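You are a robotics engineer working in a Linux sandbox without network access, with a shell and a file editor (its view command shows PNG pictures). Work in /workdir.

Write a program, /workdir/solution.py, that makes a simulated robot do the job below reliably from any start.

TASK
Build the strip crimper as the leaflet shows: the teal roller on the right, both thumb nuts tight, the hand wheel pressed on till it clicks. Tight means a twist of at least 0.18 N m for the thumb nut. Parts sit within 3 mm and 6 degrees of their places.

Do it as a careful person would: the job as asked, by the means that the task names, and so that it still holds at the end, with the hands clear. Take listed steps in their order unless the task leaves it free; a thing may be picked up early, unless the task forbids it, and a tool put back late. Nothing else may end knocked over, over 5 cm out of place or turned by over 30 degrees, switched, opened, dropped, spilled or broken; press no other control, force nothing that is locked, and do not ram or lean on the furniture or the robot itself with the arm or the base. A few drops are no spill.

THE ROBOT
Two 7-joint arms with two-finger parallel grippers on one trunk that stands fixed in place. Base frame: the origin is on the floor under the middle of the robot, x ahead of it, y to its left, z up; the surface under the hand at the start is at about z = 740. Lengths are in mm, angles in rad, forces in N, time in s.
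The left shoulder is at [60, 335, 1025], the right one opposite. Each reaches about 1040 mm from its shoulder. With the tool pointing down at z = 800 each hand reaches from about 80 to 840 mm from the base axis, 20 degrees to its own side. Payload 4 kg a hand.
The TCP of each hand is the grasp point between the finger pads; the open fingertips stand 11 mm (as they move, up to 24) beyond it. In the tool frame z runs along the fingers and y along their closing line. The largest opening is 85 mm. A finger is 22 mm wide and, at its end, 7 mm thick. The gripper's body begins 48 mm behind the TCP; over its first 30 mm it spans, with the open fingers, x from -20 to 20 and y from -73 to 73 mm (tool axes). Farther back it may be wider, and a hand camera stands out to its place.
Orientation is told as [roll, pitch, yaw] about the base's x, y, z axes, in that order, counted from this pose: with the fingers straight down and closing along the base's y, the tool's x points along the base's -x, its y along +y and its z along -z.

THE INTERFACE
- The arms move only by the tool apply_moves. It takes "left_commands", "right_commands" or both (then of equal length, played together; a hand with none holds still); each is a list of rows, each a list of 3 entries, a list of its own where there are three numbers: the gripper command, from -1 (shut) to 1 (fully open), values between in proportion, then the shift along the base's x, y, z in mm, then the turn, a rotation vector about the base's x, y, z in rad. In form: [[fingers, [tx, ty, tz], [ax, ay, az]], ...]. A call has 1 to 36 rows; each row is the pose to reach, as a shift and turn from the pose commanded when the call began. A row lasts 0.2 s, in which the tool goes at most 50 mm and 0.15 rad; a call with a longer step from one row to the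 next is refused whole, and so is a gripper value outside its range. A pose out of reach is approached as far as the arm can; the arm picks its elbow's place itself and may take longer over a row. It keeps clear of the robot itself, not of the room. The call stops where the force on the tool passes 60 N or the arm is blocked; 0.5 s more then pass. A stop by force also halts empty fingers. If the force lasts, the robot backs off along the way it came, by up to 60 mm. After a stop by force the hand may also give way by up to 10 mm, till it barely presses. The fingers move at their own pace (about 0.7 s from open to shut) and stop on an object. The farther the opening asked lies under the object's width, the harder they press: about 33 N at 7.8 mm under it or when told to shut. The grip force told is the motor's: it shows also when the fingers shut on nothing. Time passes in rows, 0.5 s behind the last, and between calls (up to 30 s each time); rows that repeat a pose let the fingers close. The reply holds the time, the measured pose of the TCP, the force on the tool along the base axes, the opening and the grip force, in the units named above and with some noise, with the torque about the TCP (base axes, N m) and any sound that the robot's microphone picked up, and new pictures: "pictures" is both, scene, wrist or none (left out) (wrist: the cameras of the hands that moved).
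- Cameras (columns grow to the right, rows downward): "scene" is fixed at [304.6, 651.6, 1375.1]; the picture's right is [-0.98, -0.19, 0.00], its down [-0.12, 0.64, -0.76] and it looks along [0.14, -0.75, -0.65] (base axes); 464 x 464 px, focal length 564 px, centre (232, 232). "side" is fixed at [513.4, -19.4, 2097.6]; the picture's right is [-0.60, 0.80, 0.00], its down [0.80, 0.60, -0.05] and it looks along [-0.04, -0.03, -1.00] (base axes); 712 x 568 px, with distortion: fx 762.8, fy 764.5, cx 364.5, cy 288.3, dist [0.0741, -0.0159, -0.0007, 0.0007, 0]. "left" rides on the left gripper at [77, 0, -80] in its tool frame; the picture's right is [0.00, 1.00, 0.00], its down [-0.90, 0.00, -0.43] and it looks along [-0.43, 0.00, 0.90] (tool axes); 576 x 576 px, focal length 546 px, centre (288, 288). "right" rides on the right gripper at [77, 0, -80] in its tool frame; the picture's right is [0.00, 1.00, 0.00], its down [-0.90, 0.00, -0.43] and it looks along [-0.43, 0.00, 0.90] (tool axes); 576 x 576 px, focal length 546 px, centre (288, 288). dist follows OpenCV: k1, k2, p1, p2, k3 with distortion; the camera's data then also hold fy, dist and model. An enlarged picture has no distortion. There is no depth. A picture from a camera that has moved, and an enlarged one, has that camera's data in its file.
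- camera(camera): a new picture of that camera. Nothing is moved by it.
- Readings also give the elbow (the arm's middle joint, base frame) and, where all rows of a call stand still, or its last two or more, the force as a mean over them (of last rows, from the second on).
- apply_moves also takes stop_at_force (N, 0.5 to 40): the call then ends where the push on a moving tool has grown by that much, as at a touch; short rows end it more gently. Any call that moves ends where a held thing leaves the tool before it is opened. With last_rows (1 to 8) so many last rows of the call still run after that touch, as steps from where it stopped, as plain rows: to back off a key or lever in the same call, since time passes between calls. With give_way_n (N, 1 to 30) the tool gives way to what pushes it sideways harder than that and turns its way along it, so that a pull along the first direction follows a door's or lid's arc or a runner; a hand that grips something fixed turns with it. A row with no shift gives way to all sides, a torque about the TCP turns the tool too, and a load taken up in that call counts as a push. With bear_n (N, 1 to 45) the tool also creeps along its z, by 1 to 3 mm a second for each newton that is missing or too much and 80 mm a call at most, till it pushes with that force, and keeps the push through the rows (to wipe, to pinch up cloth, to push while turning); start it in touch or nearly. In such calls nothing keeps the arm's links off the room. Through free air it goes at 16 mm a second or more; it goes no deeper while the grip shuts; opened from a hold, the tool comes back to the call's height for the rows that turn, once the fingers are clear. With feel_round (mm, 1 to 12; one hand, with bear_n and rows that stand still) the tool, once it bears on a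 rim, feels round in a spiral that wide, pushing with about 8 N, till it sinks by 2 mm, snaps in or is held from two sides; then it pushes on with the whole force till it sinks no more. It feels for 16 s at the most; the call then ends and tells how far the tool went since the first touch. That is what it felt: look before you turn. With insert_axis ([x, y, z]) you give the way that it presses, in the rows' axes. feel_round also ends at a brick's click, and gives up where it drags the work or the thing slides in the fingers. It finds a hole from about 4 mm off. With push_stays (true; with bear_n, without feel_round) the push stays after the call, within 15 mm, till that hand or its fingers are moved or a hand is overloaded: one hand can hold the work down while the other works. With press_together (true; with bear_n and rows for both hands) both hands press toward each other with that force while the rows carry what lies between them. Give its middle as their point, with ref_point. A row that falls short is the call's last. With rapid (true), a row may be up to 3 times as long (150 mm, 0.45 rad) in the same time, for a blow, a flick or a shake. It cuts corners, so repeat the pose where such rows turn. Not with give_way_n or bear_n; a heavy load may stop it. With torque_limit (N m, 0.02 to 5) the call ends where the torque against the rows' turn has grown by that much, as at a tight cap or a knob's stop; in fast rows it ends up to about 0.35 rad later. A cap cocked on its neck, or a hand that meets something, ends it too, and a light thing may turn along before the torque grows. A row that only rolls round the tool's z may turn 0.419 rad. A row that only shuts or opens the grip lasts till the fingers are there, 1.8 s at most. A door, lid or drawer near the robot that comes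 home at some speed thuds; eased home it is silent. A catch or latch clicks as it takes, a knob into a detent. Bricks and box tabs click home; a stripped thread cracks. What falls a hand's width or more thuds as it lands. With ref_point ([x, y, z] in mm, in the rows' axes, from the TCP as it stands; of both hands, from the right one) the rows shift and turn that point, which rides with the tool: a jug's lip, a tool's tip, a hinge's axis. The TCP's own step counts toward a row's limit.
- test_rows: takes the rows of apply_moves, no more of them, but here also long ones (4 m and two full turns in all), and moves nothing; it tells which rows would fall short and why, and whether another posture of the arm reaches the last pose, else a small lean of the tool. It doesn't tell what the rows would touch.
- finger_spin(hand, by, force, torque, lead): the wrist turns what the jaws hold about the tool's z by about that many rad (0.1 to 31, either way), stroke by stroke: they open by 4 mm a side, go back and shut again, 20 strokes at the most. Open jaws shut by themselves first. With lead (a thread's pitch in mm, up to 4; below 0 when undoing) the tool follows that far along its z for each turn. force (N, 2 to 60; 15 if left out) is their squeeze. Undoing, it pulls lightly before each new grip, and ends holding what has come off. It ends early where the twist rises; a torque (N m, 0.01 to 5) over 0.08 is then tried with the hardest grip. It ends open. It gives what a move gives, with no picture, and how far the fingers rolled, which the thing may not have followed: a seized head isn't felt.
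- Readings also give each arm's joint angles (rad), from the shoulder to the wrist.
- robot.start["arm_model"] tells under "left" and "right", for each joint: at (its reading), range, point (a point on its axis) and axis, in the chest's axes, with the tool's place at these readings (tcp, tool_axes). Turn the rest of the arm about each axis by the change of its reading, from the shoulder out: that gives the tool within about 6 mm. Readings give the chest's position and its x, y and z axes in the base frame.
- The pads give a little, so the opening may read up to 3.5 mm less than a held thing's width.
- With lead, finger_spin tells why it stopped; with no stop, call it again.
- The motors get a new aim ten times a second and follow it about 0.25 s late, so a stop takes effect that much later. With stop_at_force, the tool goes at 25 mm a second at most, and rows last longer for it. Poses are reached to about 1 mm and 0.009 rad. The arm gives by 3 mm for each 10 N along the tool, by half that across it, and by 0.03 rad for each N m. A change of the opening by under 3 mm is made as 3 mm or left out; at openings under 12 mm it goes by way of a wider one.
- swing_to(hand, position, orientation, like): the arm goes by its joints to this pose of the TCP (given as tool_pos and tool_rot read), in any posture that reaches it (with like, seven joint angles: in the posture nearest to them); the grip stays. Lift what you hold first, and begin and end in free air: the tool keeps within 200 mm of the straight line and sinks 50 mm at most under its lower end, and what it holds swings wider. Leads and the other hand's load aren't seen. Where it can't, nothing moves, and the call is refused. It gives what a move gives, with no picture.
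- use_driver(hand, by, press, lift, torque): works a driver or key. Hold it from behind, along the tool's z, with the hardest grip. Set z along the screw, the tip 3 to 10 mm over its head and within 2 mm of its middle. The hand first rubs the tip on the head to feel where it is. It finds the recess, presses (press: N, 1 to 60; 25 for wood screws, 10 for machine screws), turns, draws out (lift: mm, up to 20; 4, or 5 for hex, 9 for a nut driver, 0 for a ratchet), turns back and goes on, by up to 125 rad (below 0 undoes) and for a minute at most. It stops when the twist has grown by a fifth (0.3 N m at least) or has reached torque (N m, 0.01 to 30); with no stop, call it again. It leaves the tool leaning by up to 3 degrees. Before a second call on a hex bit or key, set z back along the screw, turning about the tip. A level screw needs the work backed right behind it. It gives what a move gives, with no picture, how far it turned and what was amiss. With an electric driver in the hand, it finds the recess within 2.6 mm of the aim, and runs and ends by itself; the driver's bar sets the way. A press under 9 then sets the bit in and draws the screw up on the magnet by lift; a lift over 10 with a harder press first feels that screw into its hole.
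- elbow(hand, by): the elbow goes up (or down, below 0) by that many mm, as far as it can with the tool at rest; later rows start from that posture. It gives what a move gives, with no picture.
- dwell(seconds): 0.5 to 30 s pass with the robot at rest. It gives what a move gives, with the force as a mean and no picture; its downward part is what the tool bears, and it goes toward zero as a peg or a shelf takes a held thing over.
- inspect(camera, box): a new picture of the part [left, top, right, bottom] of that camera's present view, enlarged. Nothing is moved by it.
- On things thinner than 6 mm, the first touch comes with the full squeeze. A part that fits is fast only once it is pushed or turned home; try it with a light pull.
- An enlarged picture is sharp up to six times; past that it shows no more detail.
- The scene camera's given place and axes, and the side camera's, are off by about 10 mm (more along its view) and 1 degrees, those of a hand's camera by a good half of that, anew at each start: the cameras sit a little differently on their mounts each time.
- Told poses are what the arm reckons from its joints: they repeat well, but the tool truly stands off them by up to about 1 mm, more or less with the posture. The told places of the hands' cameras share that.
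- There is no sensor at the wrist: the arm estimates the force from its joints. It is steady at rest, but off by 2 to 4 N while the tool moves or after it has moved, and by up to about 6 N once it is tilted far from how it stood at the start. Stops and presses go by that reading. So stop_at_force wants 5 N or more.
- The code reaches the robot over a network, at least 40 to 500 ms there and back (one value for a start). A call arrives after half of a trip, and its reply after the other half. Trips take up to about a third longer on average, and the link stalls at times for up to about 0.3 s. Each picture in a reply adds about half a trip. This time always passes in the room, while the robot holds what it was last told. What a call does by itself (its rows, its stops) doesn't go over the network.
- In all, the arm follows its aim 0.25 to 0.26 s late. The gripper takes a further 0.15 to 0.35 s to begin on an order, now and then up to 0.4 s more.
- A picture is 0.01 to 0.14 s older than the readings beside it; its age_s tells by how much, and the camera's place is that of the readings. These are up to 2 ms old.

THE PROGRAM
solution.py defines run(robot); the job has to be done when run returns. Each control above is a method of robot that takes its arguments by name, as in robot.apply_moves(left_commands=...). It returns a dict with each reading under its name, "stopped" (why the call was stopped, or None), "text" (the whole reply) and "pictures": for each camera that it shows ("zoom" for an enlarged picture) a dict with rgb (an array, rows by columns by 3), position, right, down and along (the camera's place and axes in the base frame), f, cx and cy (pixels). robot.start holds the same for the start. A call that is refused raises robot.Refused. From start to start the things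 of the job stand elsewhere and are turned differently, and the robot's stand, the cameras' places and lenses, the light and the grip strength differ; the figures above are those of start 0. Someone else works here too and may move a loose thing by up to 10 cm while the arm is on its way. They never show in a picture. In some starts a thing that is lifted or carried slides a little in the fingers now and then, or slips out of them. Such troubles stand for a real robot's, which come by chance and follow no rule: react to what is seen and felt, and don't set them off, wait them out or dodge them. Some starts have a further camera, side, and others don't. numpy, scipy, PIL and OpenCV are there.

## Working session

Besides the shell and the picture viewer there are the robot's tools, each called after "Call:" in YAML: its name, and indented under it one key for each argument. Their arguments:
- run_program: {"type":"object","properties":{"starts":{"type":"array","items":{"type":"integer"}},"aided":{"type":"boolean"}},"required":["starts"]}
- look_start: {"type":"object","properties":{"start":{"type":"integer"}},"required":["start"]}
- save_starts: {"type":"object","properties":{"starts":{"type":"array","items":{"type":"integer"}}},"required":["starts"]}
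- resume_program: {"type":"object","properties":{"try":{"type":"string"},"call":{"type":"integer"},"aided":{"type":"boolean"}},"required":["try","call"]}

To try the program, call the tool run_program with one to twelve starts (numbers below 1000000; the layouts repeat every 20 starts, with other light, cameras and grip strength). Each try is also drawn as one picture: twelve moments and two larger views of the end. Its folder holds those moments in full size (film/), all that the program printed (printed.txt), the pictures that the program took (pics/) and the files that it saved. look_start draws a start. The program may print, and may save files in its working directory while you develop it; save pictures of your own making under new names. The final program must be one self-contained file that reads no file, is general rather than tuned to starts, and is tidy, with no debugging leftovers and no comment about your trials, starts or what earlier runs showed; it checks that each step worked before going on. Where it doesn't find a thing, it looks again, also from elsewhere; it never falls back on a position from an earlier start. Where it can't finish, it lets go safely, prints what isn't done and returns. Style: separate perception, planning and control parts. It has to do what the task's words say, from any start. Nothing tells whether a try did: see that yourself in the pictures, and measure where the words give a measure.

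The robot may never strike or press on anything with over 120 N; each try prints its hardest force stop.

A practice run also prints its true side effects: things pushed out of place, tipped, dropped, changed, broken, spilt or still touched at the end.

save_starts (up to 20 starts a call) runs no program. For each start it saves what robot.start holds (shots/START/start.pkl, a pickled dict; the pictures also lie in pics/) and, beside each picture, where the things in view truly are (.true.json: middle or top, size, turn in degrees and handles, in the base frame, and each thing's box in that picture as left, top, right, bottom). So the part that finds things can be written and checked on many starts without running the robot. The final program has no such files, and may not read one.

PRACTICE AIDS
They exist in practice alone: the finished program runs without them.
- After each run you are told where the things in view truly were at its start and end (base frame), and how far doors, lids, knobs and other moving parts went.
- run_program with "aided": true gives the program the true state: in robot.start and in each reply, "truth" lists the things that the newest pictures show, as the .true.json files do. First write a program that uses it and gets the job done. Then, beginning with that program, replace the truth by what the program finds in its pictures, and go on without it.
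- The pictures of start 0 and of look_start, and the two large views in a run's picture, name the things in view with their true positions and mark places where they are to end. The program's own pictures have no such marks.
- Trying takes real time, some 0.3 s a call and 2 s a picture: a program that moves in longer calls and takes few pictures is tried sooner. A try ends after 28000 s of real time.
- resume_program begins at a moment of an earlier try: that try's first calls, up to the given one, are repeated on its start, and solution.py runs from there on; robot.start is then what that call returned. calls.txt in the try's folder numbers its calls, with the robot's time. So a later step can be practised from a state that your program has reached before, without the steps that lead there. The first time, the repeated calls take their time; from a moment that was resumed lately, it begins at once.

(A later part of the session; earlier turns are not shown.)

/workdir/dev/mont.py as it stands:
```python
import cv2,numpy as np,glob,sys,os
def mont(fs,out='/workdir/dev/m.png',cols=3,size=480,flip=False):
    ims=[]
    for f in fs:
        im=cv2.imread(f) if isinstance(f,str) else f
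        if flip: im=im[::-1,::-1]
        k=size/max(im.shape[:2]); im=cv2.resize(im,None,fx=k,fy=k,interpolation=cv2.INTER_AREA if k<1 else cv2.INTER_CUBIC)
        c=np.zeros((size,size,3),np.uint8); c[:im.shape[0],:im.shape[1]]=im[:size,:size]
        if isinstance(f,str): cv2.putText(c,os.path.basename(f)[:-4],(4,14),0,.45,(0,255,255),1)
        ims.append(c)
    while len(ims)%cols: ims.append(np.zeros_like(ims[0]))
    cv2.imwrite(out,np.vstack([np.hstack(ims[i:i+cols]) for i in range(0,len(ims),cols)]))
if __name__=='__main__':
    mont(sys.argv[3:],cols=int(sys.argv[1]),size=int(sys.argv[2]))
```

View /workdir/dev/m.png

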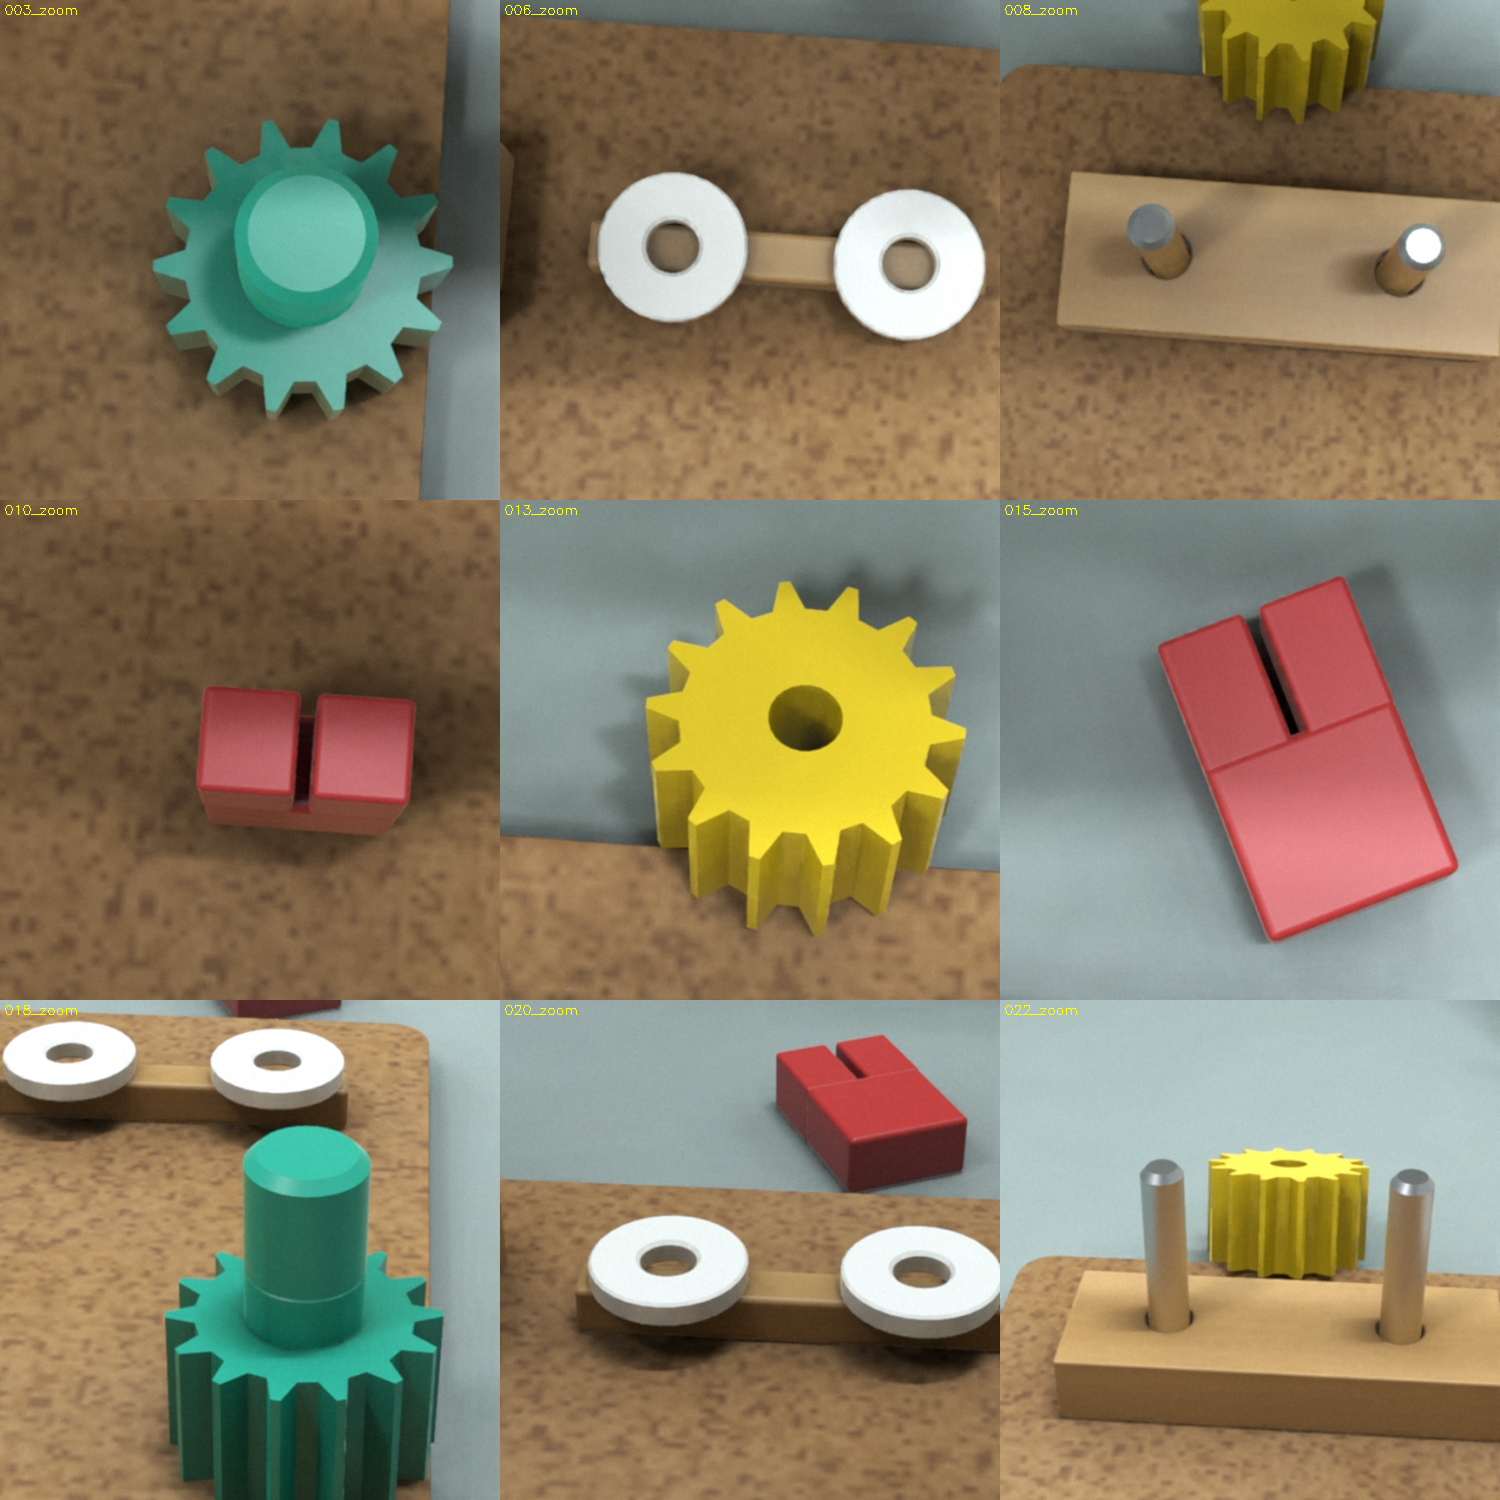

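View /workdir/dev/m2.png

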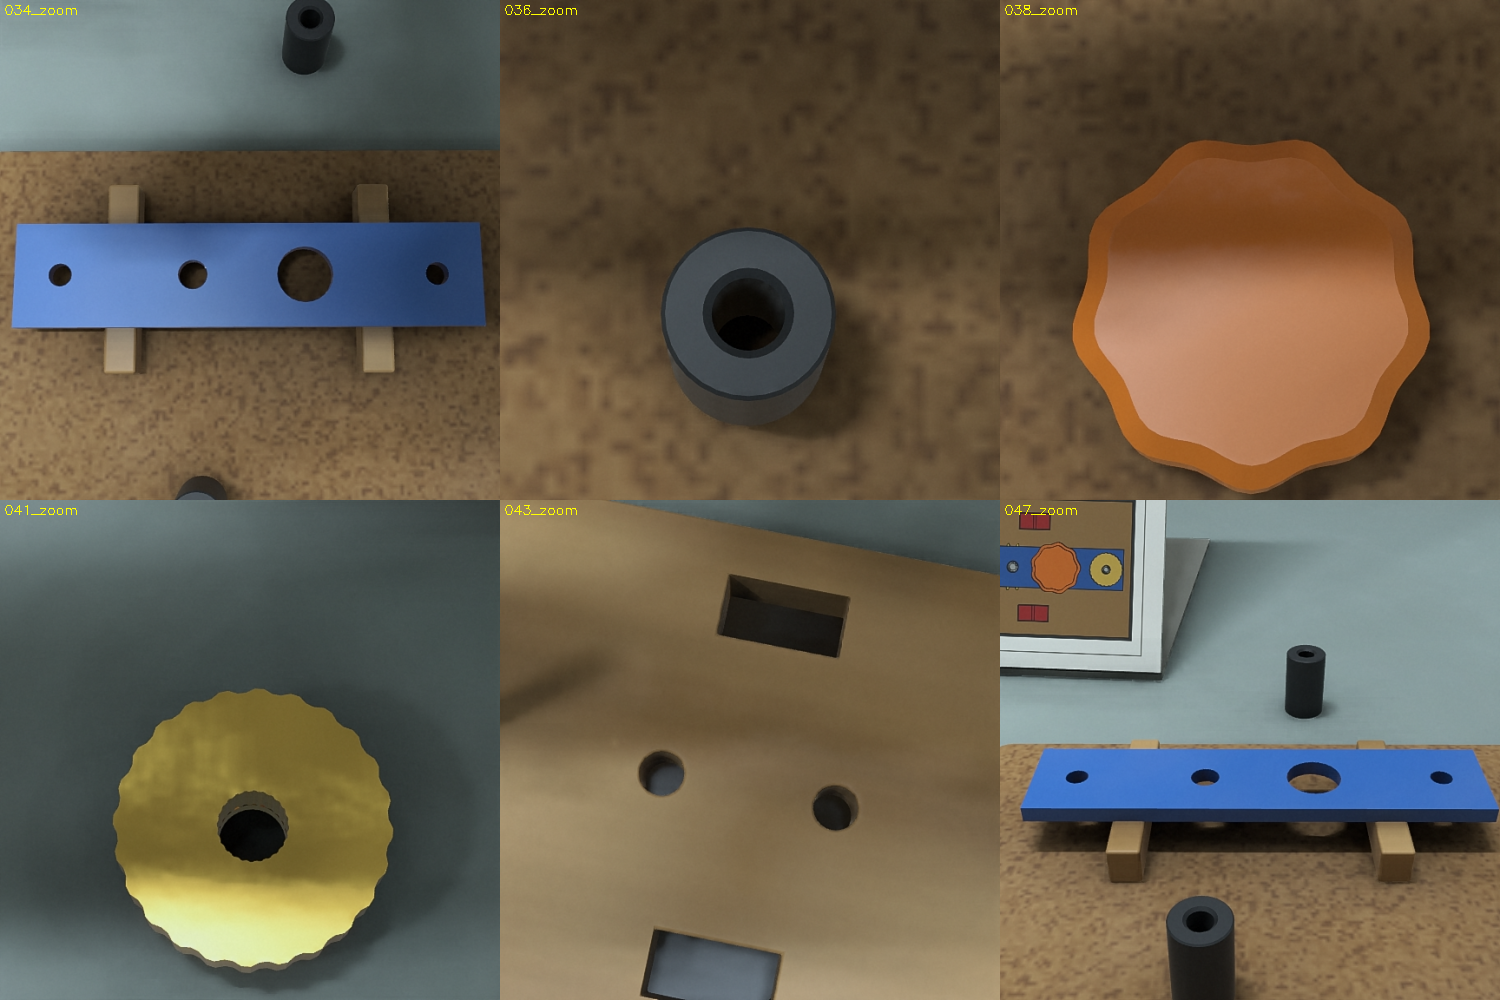

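```bash
cd /workdir; python3 - <<'E'
import sys; sys.path.insert(0,'dev')
from base import *
from mont import *
np.set_printoptions(precision=4,suppress=True,linewidth=200)
ims=[]
for s in range(8):
    d=pickle.load(open(f'shots/{s}/start.pkl','rb'))
    for h in('left','right'):
        p=d['pictures'][h]; m=d['arm_model'][h]
        R=np.array(m['tool_axes']).T; t=np.array(m['tcp'])+np.array(d['chest position'])
        C=np.array([p['right'],p['down'],p['along']])
        print(s,h,R.T@(p['position']-t),Rot.from_matrix((C@R).T@CAMR).as_rotvec(),np.array(d[h+'_tool_pos'])-t)
        if s<6: ims.append(p['rgb'][:,:,::-1].copy())
mont(ims,cols=4,size=400)
E
```

```text
0 left [ 77.3158  -0.5392 -79.9844] [ 0.0005 -0.0002 -0.0028] [ 0.2  0.2 -0.1]
0 right [ 77.199   -0.9584 -79.9014] [ 0.0009 -0.0004 -0.0028] [ 0.1  0.1 -0.3]
1 left [ 76.4283  -0.0179 -79.7689] [ 0.0005 -0.0009  0.0004] [ 0.2 -0.  -0.2]
1 right [ 75.8001   0.0549 -80.1   ] [ 0.0003 -0.0011  0.0003] [ 0.1 -0.1 -0.3]
2 left [ 77.5661  -0.7346 -79.8366] [0.0012 0.0001 0.0004] [ 0.1 -0.1 -0.2]
2 right [ 77.2546  -1.2311 -79.9399] [0.001  0.0003 0.0006] [ 0.5 -0.1 -0.2]
3 left [ 76.1764  -0.2321 -79.8228] [0.0003 0.001  0.0003] [ 0.   0.1 -0.2]
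3 right [ 75.6441   0.1689 -79.953 ] [0.0006 0.0007 0.0003] [ 0.   0.3 -0.2]
4 left [ 77.9322   0.2572 -79.8694] [-0.0008 -0.0009 -0.0005] [0. 0. 0.]
4 right [ 78.4003   0.007  -79.9998] [-0.0008 -0.0009 -0.0003] [ 0.1 -0.2  0.1]
5 left [ 78.0161   0.3606 -79.9845] [0.0013 0.     0.0006] [0.2 0.  0.1]
5 right [ 77.9842   0.0164 -80.1156] [ 0.0012 -0.0004  0.0008] [-0.1  0.1  0. ]
6 left [ 77.7922  -0.4529 -80.1079] [-0.0003 -0.0007  0.0002] [-0.1  0.1  0. ]
6 right [ 77.8918  -1.1596 -80.4085] [-0.0001 -0.0005  0.0002] [-0.1 -0.   0. ]
7 left [ 77.3477  -0.5659 -80.1543] [ 0.0003 -0.0004  0.0002] [0.  0.2 0.2]
7 right [ 76.7152  -0.7834 -80.0771] [ 0.0003 -0.0005  0.0003] [0.  0.  0.1]
```

View /workdir/dev/m.png

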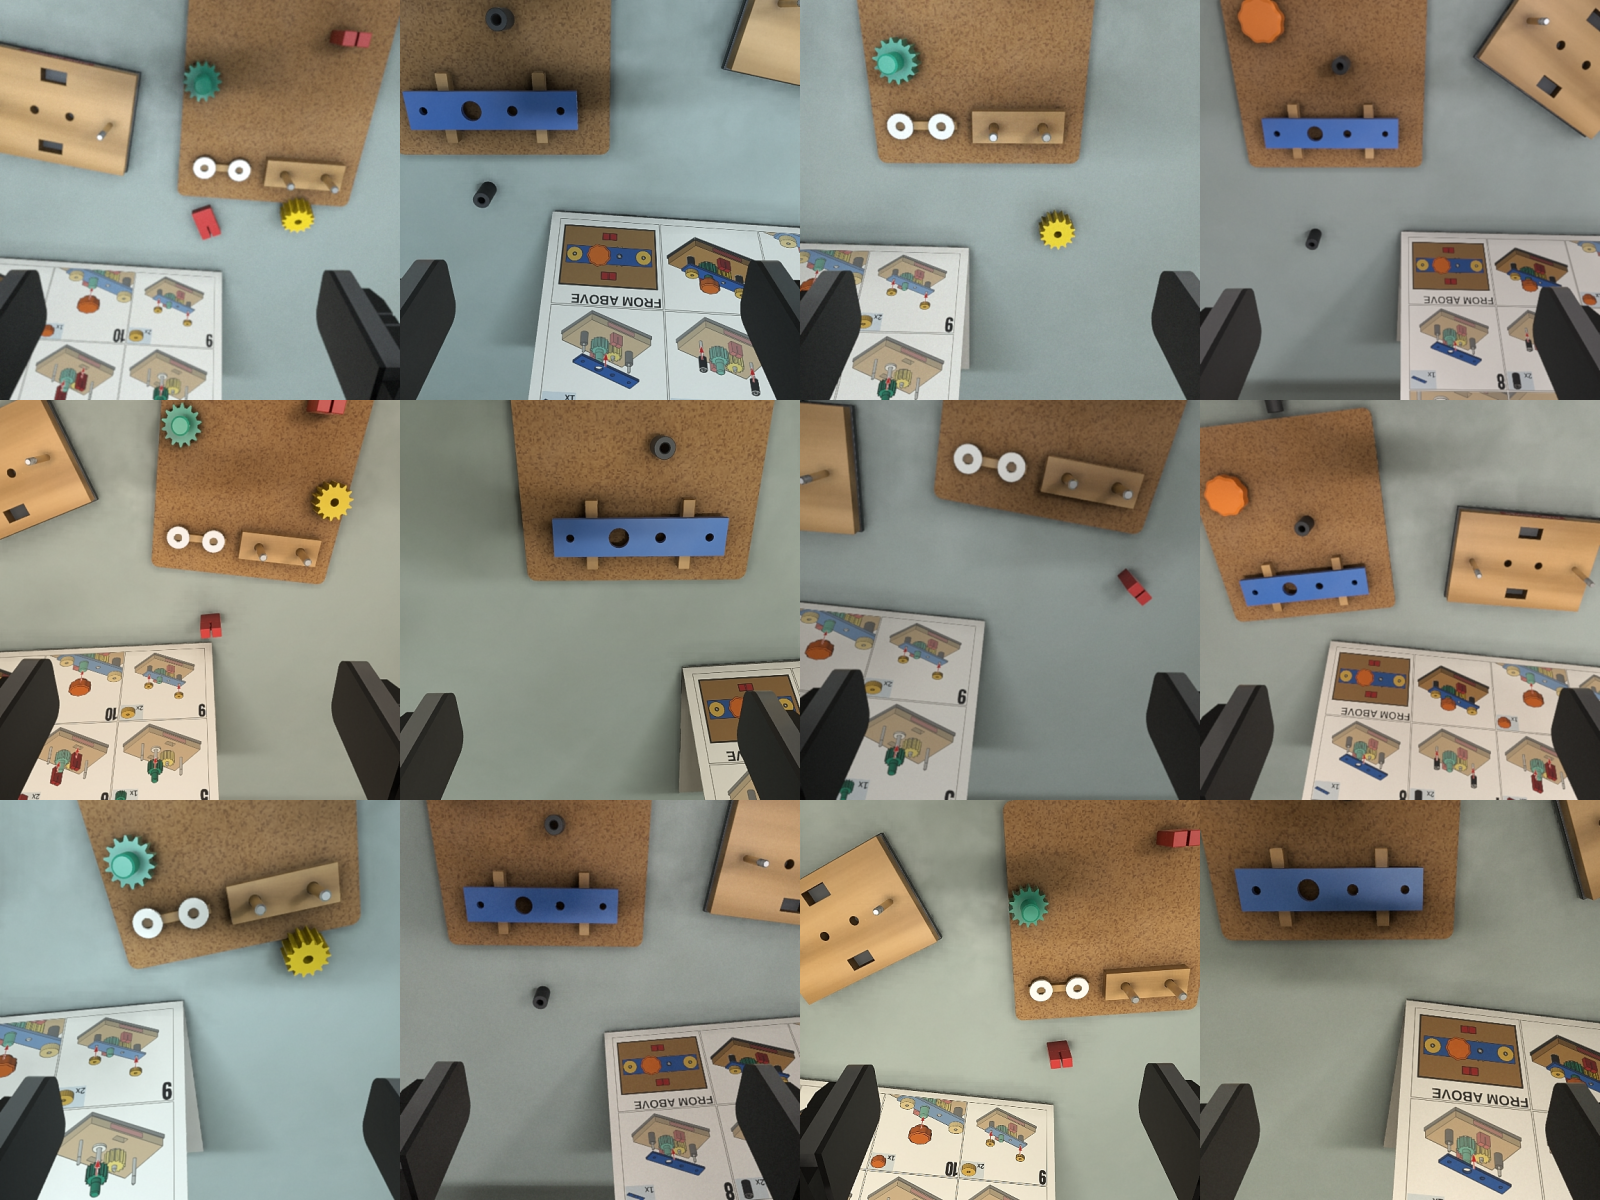

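```bash
cd /workdir; cat > dev/base.py <<'E'
import numpy as np, cv2, pickle
from scipy.spatial.transform import Rotation as Rot
R0=np.diag([-1.,1,-1])
def rot(rpy): return Rot.from_euler('xyz',rpy).as_matrix()@R0
CAMP=np.array([77.,0,-80]); CAMR=np.array([[0,1,0],[-.9029,0,-.4298],[-.4298,0,.9029]])
class A:
    def __init__(s,robot):
        s.r=robot; s.last=robot.start; s.log=[]
        s.p={h:np.array(robot.start[h+'_tool_pos'],float) for h in('left','right')}
        s.R={h:rot(robot.start[h+'_tool_rot']) for h in('left','right')}
        s.g={'left':1.,'right':1.}
    def go(s,h,p,R=None,g=None,step=40,hold=3,**k):
        R=s.R[h] if R is None else R
        if g is not None: s.g[h]=g
        d=np.array(p,float)-s.p[h]; w=Rot.from_matrix(R@s.R[h].T).as_rotvec()
        n=int(max(1,np.ceil(np.linalg.norm(d)/step),np.ceil(np.linalg.norm(w)/.14)))
        rows=[[s.g[h],list(d*(i+1)/n),list(w*(i+1)/n)] for i in range(n)]
        rows+= [rows[-1]]*hold
        r=s.r.apply_moves(**{h+'_commands':rows},**k)
        s.p[h]=np.array(p,float); s.R[h]=R; s.last=r
        if r['stopped'] or np.linalg.norm(s.p[h]-r[h+'_tool_pos'])>3:
            print('SHORT',h,np.round(p,1),r[h+'_tool_pos'],r[h+'_tool_rot'],r['stopped'],[l for l in r['text'].split('\n') if not l.startswith(('left_','right_','chest'))])
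            s.p[h]=np.array(r[h+'_tool_pos']); s.R[h]=rot(r[h+'_tool_rot'])
        return r
    def pic(s,h,tag,box=None):
        r=s.r.camera(camera=h) if box is None else s.r.inspect(camera=h,box=[float(b) for b in box])
        p=list(r['pictures'].values())[0]
        s.log.append(dict(tag=tag,h=h,pic=p,read={k:v for k,v in s.last.items() if k not in('pictures','text')},cmd=(s.p[h].copy(),s.R[h].copy())))
        return p
    def save(s): pickle.dump(s.log,open('log.pkl','wb'))
def view(a,h,P,dist,pitch,yaw=0,size=60,tag='',roll=0,up=0):
    R=rot([roll,pitch,yaw]); al=R@(CAMR[2]-up*CAMR[1])
    p=np.array(P)-al*dist-R@CAMP
    a.go(h,p,R)
    if not size: return a.pic(h,tag)
    w=size/dist*546/2; v=288-up*546
    return a.pic(h,tag,[288-w,v-w,288+w,v+w])
E
cat dev/base.py > solution.py; cat >> solution.py <<'E'
def run(robot):
    a=A(robot)
    B=[446,4,764]
    r=robot.test_rows(right_commands=[[1,[-100,0,-100],[0,0,0]],[1,[-100,0,-100],[0,-0.9,0]]]); print(r)
    r=robot.test_rows(right_commands=[[1,[-100,0,-100],[0,0,0]],[1,[-100,0,-100],[0,0,1.5]]]); print(r)
    r=robot.test_rows(right_commands=[[1,[-100,0,-100],[0,0,0]],[1,[-100,0,-100],[0,0,-1.5]]]); print(r)
    for h,o,sg in(('left','right',1),('right','left',-1)):
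        a.go(o,[420,-sg*330,1000],rot([0,0,0]))
        a.go(h,[440,0,950],rot([0,0,0]))
        for dist,pitch,yaw in((320,0,0),(230,0,0),(230,.45,0),(230,-.35,0),(230,0,.8),(230,0,1.57),(320,0,1.57),(230,.4,1.57),(230,0,2.3),(230,0,3.0),(230,0,1.57)):
            view(a,h,B,dist,pitch,sg*yaw,size=0,tag='base',up=.17)
            if dist<300 and pitch==0: a.pic(h,'basez',[138,45,438,345])
        a.go(h,[300,sg*50,900],rot([0,0,0]))
        for g in (1,.5,0,-.4,-.7,-1):
            a.go(h,a.p[h],g=g,hold=6); a.pic(h,'finger')
            print(g,a.last[h+'_opening'])
            if g<=0: a.pic(h,'fingerz',[148,276,428,556])
        a.go(h,[440,0,950],g=1)
    a.go('right',[420,-150,950],rot([0,0,0]))
    a.go('left',[420,330,1000],rot([0,0,1.57*0]))
    a.go('left',[420,230,1020],rot([-1.0,0,0]))
    a.go('left',[420,230,1020],rot([-1.0,0,0])@Rot.from_rotvec([0,0,-1.57]).as_matrix())
    a.pic('left','grip')
    a.go('right',[420,-150,950],rot([0,0,-1.57])); a.pic('left','grip')
    a.go('right',[420,-150,950],g=-.5,hold=6); a.pic('left','grip')
    a.save()
E
```

```text
(no output)
```

Call:
run_program:
  starts: [0]

```text
start 0: the program ran to its end; ended at 155 s after 108 calls; force stops 0; side effects: none; picture: runs/004_start0/film.png
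truly, at the start (base frame, mm): crimper base middle [446.0, 4.0, 775.0], turned -102.0 degrees; axle pin middle [515.0, 289.0, 772.0], turned -94.0 degrees; thick washer middle [508.0, 195.0, 758.0], turned -94.0 degrees; spacer middle [599.0, -300.0, 753.0], turned 151.0 degrees; slotted strip guide middle [375.0, 289.0, 767.0], turned -94.0 degrees; axle pin middle [512.0, 244.0, 772.0], turned -94.0 degrees; thick washer middle [506.0, 157.0, 758.0], turned -94.0 degrees; spacer middle [445.0, -265.0, 761.0], turned -90.0 degrees; slotted strip guide middle [580.0, 161.0, 746.0], turned -69.0 degrees; short fluted roller middle [565.0, 265.0, 756.0], turned -71.0 degrees; necked fluted roller middle [414.0, 154.0, 771.0], turned -12.0 degrees; top plate middle [515.0, -280.0, 762.0], turned -90.0 degrees; thumb nut middle [303.0, -181.0, 746.0], turned -80.0 degrees; thumb nut middle [297.0, -350.0, 746.0], turned 167.0 degrees; hand wheel middle [405.0, -338.0, 759.0], turned -90.0 degrees; board of frame parts middle [450.0, -280.0, 750.0], turned -90.0 degrees
truly, at the end (base frame, mm): crimper base middle [446.0, 4.0, 775.0], turned -102.0 degrees; axle pin middle [515.0, 289.0, 772.0], turned -94.0 degrees; thick washer middle [508.0, 195.0, 758.0], turned -94.0 degrees; spacer middle [599.0, -300.0, 753.0], turned 151.0 degrees; slotted strip guide middle [375.0, 289.0, 767.0], turned -94.0 degrees; axle pin middle [512.0, 244.0, 772.0], turned -94.0 degrees; thick washer middle [506.0, 157.0, 758.0], turned -94.0 degrees; spacer middle [445.0, -265.0, 761.0], turned -90.0 degrees; slotted strip guide middle [580.0, 161.0, 746.0], turned -69.0 degrees; short fluted roller middle [565.0, 265.0, 756.0], turned -71.0 degrees; necked fluted roller middle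 [414.0, 154.0, 771.0], turned -12.0 degrees; top plate middle [515.0, -280.0, 762.0], turned -90.0 degrees; thumb nut middle [303.0, -181.0, 746.0], turned -80.0 degrees; thumb nut middle [297.0, -350.0, 746.0], turned 167.0 degrees; hand wheel middle [405.0, -338.0, 759.0], turned -90.0 degrees; board of frame parts middle [450.0, -280.0, 750.0], turned -90.0 degrees
{'stopped': None, 'text': 'right hand would fall short: row 2 (row 2: joint 4 at its end (1 is at the shoulder); short by 1.0 mm and 0.192 rad; no clear posture reaches the last pose from here; it does with the tool turned by [-0.157, 0.0, -0.209] rad about the base axes)', 'right hand would fall short': 'row 2 (row 2: joint 4 at its end (1 is at the shoulder); short by 1.0 mm and 0.192 rad; no clear posture reaches the last pose from here; it does with the tool turned by [-0.157, 0.0, -0.209] rad about the base axes)', 'pictures': {}}
{'stopped': None, 'text': 'every row is in reach', 'every row is in reach': '', 'pictures': {}}
{'stopped': None, 'text': 'every row is in reach', 'every row is in reach': '', 'pictures': {}}
1 85.0
0.5 64.4
0 42.3
-0.4 25.2
-0.7 12.2
-1 0.0
1 85.0
0.5 64.4
0 42.3
-0.4 25.2
-0.7 12.2
-1 0.0
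```

```bash
ls /workdir/runs/*
```

```text
/workdir/runs/002_start0:
calls.txt
film
film.png
pics
printed.txt
solution.py

/workdir/runs/003_start0:
calls.txt
film
film.png
pics
printed.txt
solution.py

/workdir/runs/004_start0:
calls.txt
film
film.png
log.pkl
pics
printed.txt
solution.py
```

```bash
cd /workdir; python3 - <<'E'
import sys; sys.path.insert(0,'dev')
from base import *
from mont import *
np.set_printoptions(precision=4,suppress=True,linewidth=200)
L=pickle.load(open('runs/004_start0/log.pkl','rb'))
for l in L:
    h=l['h'];p=l['pic'];r=l['read']
    if l['tag']!='base': continue
    R=rot(r[h+'_tool_rot']); t=np.array(r[h+'_tool_pos'])
    C=np.array([p['right'],p['down'],p['along']])
    print(h,np.round(r[h+'_tool_rot'],2),np.round(R.T@(p['position']-t),2),np.round(p['position']-t-R@CAMP,2),np.round(Rot.from_matrix(C.T@CAMR@R.T).as_rotvec()*1e3,1),'cmd',np.round(t-l['cmd'][0],1),np.round(Rot.from_matrix(R@l['cmd'][1].T).as_rotvec()*1e3,1),r[h+'_joint angles'][6],r[h+'_wrist_force'])
f=lambda tag,h:[l['pic']['rgb'][:,:,::-1].copy() for l in L if l['tag']==tag and l['h']==h]
mont(f('grip','left')+f('fingerz','right')[1:],cols=3,size=520)
E
```

```text
left [0. 0. 0.] [ 77.2  -0.6 -80. ] [-0.2 -0.6  0. ] [-0.7 -0.   2.6] cmd [ 0.1 -0.1 -0.3] [0. 0. 0.] 2.155 [1.6, 0.0, -1.8]
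left [0. 0. 0.] [ 77.4  -0.5 -80.1] [-0.4 -0.5  0.1] [-1.  -0.   2.8] cmd [-0.  0.  0.] [0. 0. 0.] 2.138 [-0.2, 1.0, -0.2]
left [-0.    0.45 -0.  ] [ 77.61  -0.55 -79.79] [-0.65 -0.55  0.08] [-0.9 -1.1  1.8] cmd [ 0.  -0.1  0.3] [-0.9 -3.  -1.6] 2.426 [-1.3, 1.2, 0.2]
left [-0.   -0.35 -0.  ] [ 77.41  -0.66 -79.99] [-0.39 -0.66 -0.15] [-0.2 -0.7  3.8] cmd [-0.1 -0.6 -0. ] [-1.9  1.  -2.7] 1.689 [-0.9, -0.7, -1.2]
left [0.  0.  0.8] [ 77.51  -0.06 -80.  ] [-0.31 -0.41  0.  ] [-0.3 -0.9  3.3] cmd [-0.4 -0.2 -0.1] [ 1.4  1.4 -1. ] 1.497 [0.1, 0.0, 0.3]
left [ 0.   -0.    1.57] [ 77.24   0.35 -79.95] [-0.35 -0.24 -0.05] [-1.   0.8  3.8] cmd [ 0.3 -0.3  0.4] [2. 2. 2.] 0.82 [0.7, -0.2, -1.5]
left [ 0.   -0.    1.57] [ 77.34   0.33 -79.95] [-0.33 -0.34 -0.05] [-0.7 -0.1  3.7] cmd [-0.3 -0.5  0.3] [2. 3. 2.] 0.805 [0.6, -0.8, -1.5]
left [0.   0.4  1.57] [ 77.5    0.41 -79.58] [-0.41 -0.62 -0.19] [0.4 0.4 2.1] cmd [-0.2  0.2 -0.1] [ 2.   1.8 -3.8] 1.407 [-0.5, -2.7, 0.7]
left [0.  0.  2.3] [ 76.88   0.63 -80.  ] [-0.55 -0.33  0.  ] [-1.  -0.1  1.9] cmd [-0.3  0.2  0. ] [ 0.  0. -1.] 0.319 [-0.4, 0.1, 0.3]
left [0. 0. 3.] [ 76.5    0.77 -80.3 ] [-0.61 -0.69  0.3 ] [-1.2  0.3  2.8] cmd [-0.4  0.  -0.3] [-3.   0.4 -5. ] -0.307 [0.8, 0.6, -0.1]
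left [-0.   -0.    1.57] [ 77.64   0.63 -80.46] [-0.63 -0.64  0.45] [-1.1  0.8  3.1] cmd [ 0.4 -0.2 -0.3] [ 2. -4.  4.] 0.946 [0.5, -0.2, -1.3]
right [ 0. -0.  0.] [ 77.02  -0.99 -79.78] [-0.02 -0.99 -0.22] [-1.4 -0.3  2.8] cmd [-0.3 -0.1  0.1] [ 2. -1.  2.] 2.051 [-0.8, 0.4, 0.5]
right [0. 0. 0.] [ 77.4   -0.89 -79.9 ] [-0.4  -0.89 -0.1 ] [-1.4 -1.3  3.3] cmd [-0.  -0.1  0.2] [2. 0. 2.] 2.028 [-0.6, 0.4, -0.1]
right [0.   0.45 0.  ] [ 77.63  -0.7  -79.78] [-0.66 -0.7   0.07] [-1.1  0.5  2. ] cmd [0.3 0.1 0.4] [1.8 0.  3.1] 2.368 [-0.4, 0.0, 0.9]
right [ 0.   -0.35  0.  ] [ 77.43  -0.76 -80.54] [-0.59 -0.76  0.35] [-0.3  0.5  1.7] cmd [ 0.2 -0.1  0.4] [ 2.8 -1.   3. ] 1.58 [-0.3, 0.0, -0.3]
right [-0.  -0.  -0.8] [ 76.55  -1.14 -80.33] [-0.49 -1.12  0.33] [-0.4 -1.   3.5] cmd [0.  0.2 0.2] [-4.9  0.8  4. ] 1.384 [0.3, 1.1, -0.5]
right [-0.   -0.   -1.57] [ 76.14  -0.62 -79.95] [-0.62 -0.86 -0.05] [-0.5 -0.   3.4] cmd [-0.  -0.4  0.7] [-2.  2.  1.] 0.712 [-0.1, 0.9, -0.4]
right [-0.   -0.   -1.57] [ 75.74  -0.42 -79.85] [-0.42 -1.26 -0.15] [-0.6  0.2  3.4] cmd [-0.2 -0.1  0.2] [-2.  2.  1.] 0.707 [-0.4, 0.2, 0.6]
right [ 0.    0.4  -1.57] [ 76.16  -0.43 -80.24] [-0.43 -0.86 -0.11] [-1.3  0.8  3.4] cmd [ 0.3 -0.4  0.2] [ 1.  -4.6 -0.9] 1.223 [-0.5, 1.0, 0.8]
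right [ 0.01  0.   -2.3 ] [ 75.78   0.65 -80.2 ] [-0.33 -1.34  0.2 ] [-1.6  0.6  2.4] cmd [-0.1 -0.1  0.2] [-4.7 -5.2  1. ] 0.169 [-1.3, 1.9, -0.2]
right [-0.  0. -3.] [ 76.     0.89 -80.1 ] [-0.86 -1.03  0.1 ] [-1.9  0.6  2.7] cmd [ 0.  -0.   0.3] [4.  0.6 1. ] -0.45 [-0.9, 0.3, 0.0]
right [-0.   -0.   -1.57] [ 75.94  -0.38 -79.95] [-0.38 -1.06 -0.05] [-0.5  0.   1.6] cmd [-0.   0.   0.4] [-2.  2. -1.] 0.82 [-0.2, 2.2, 0.0]
```

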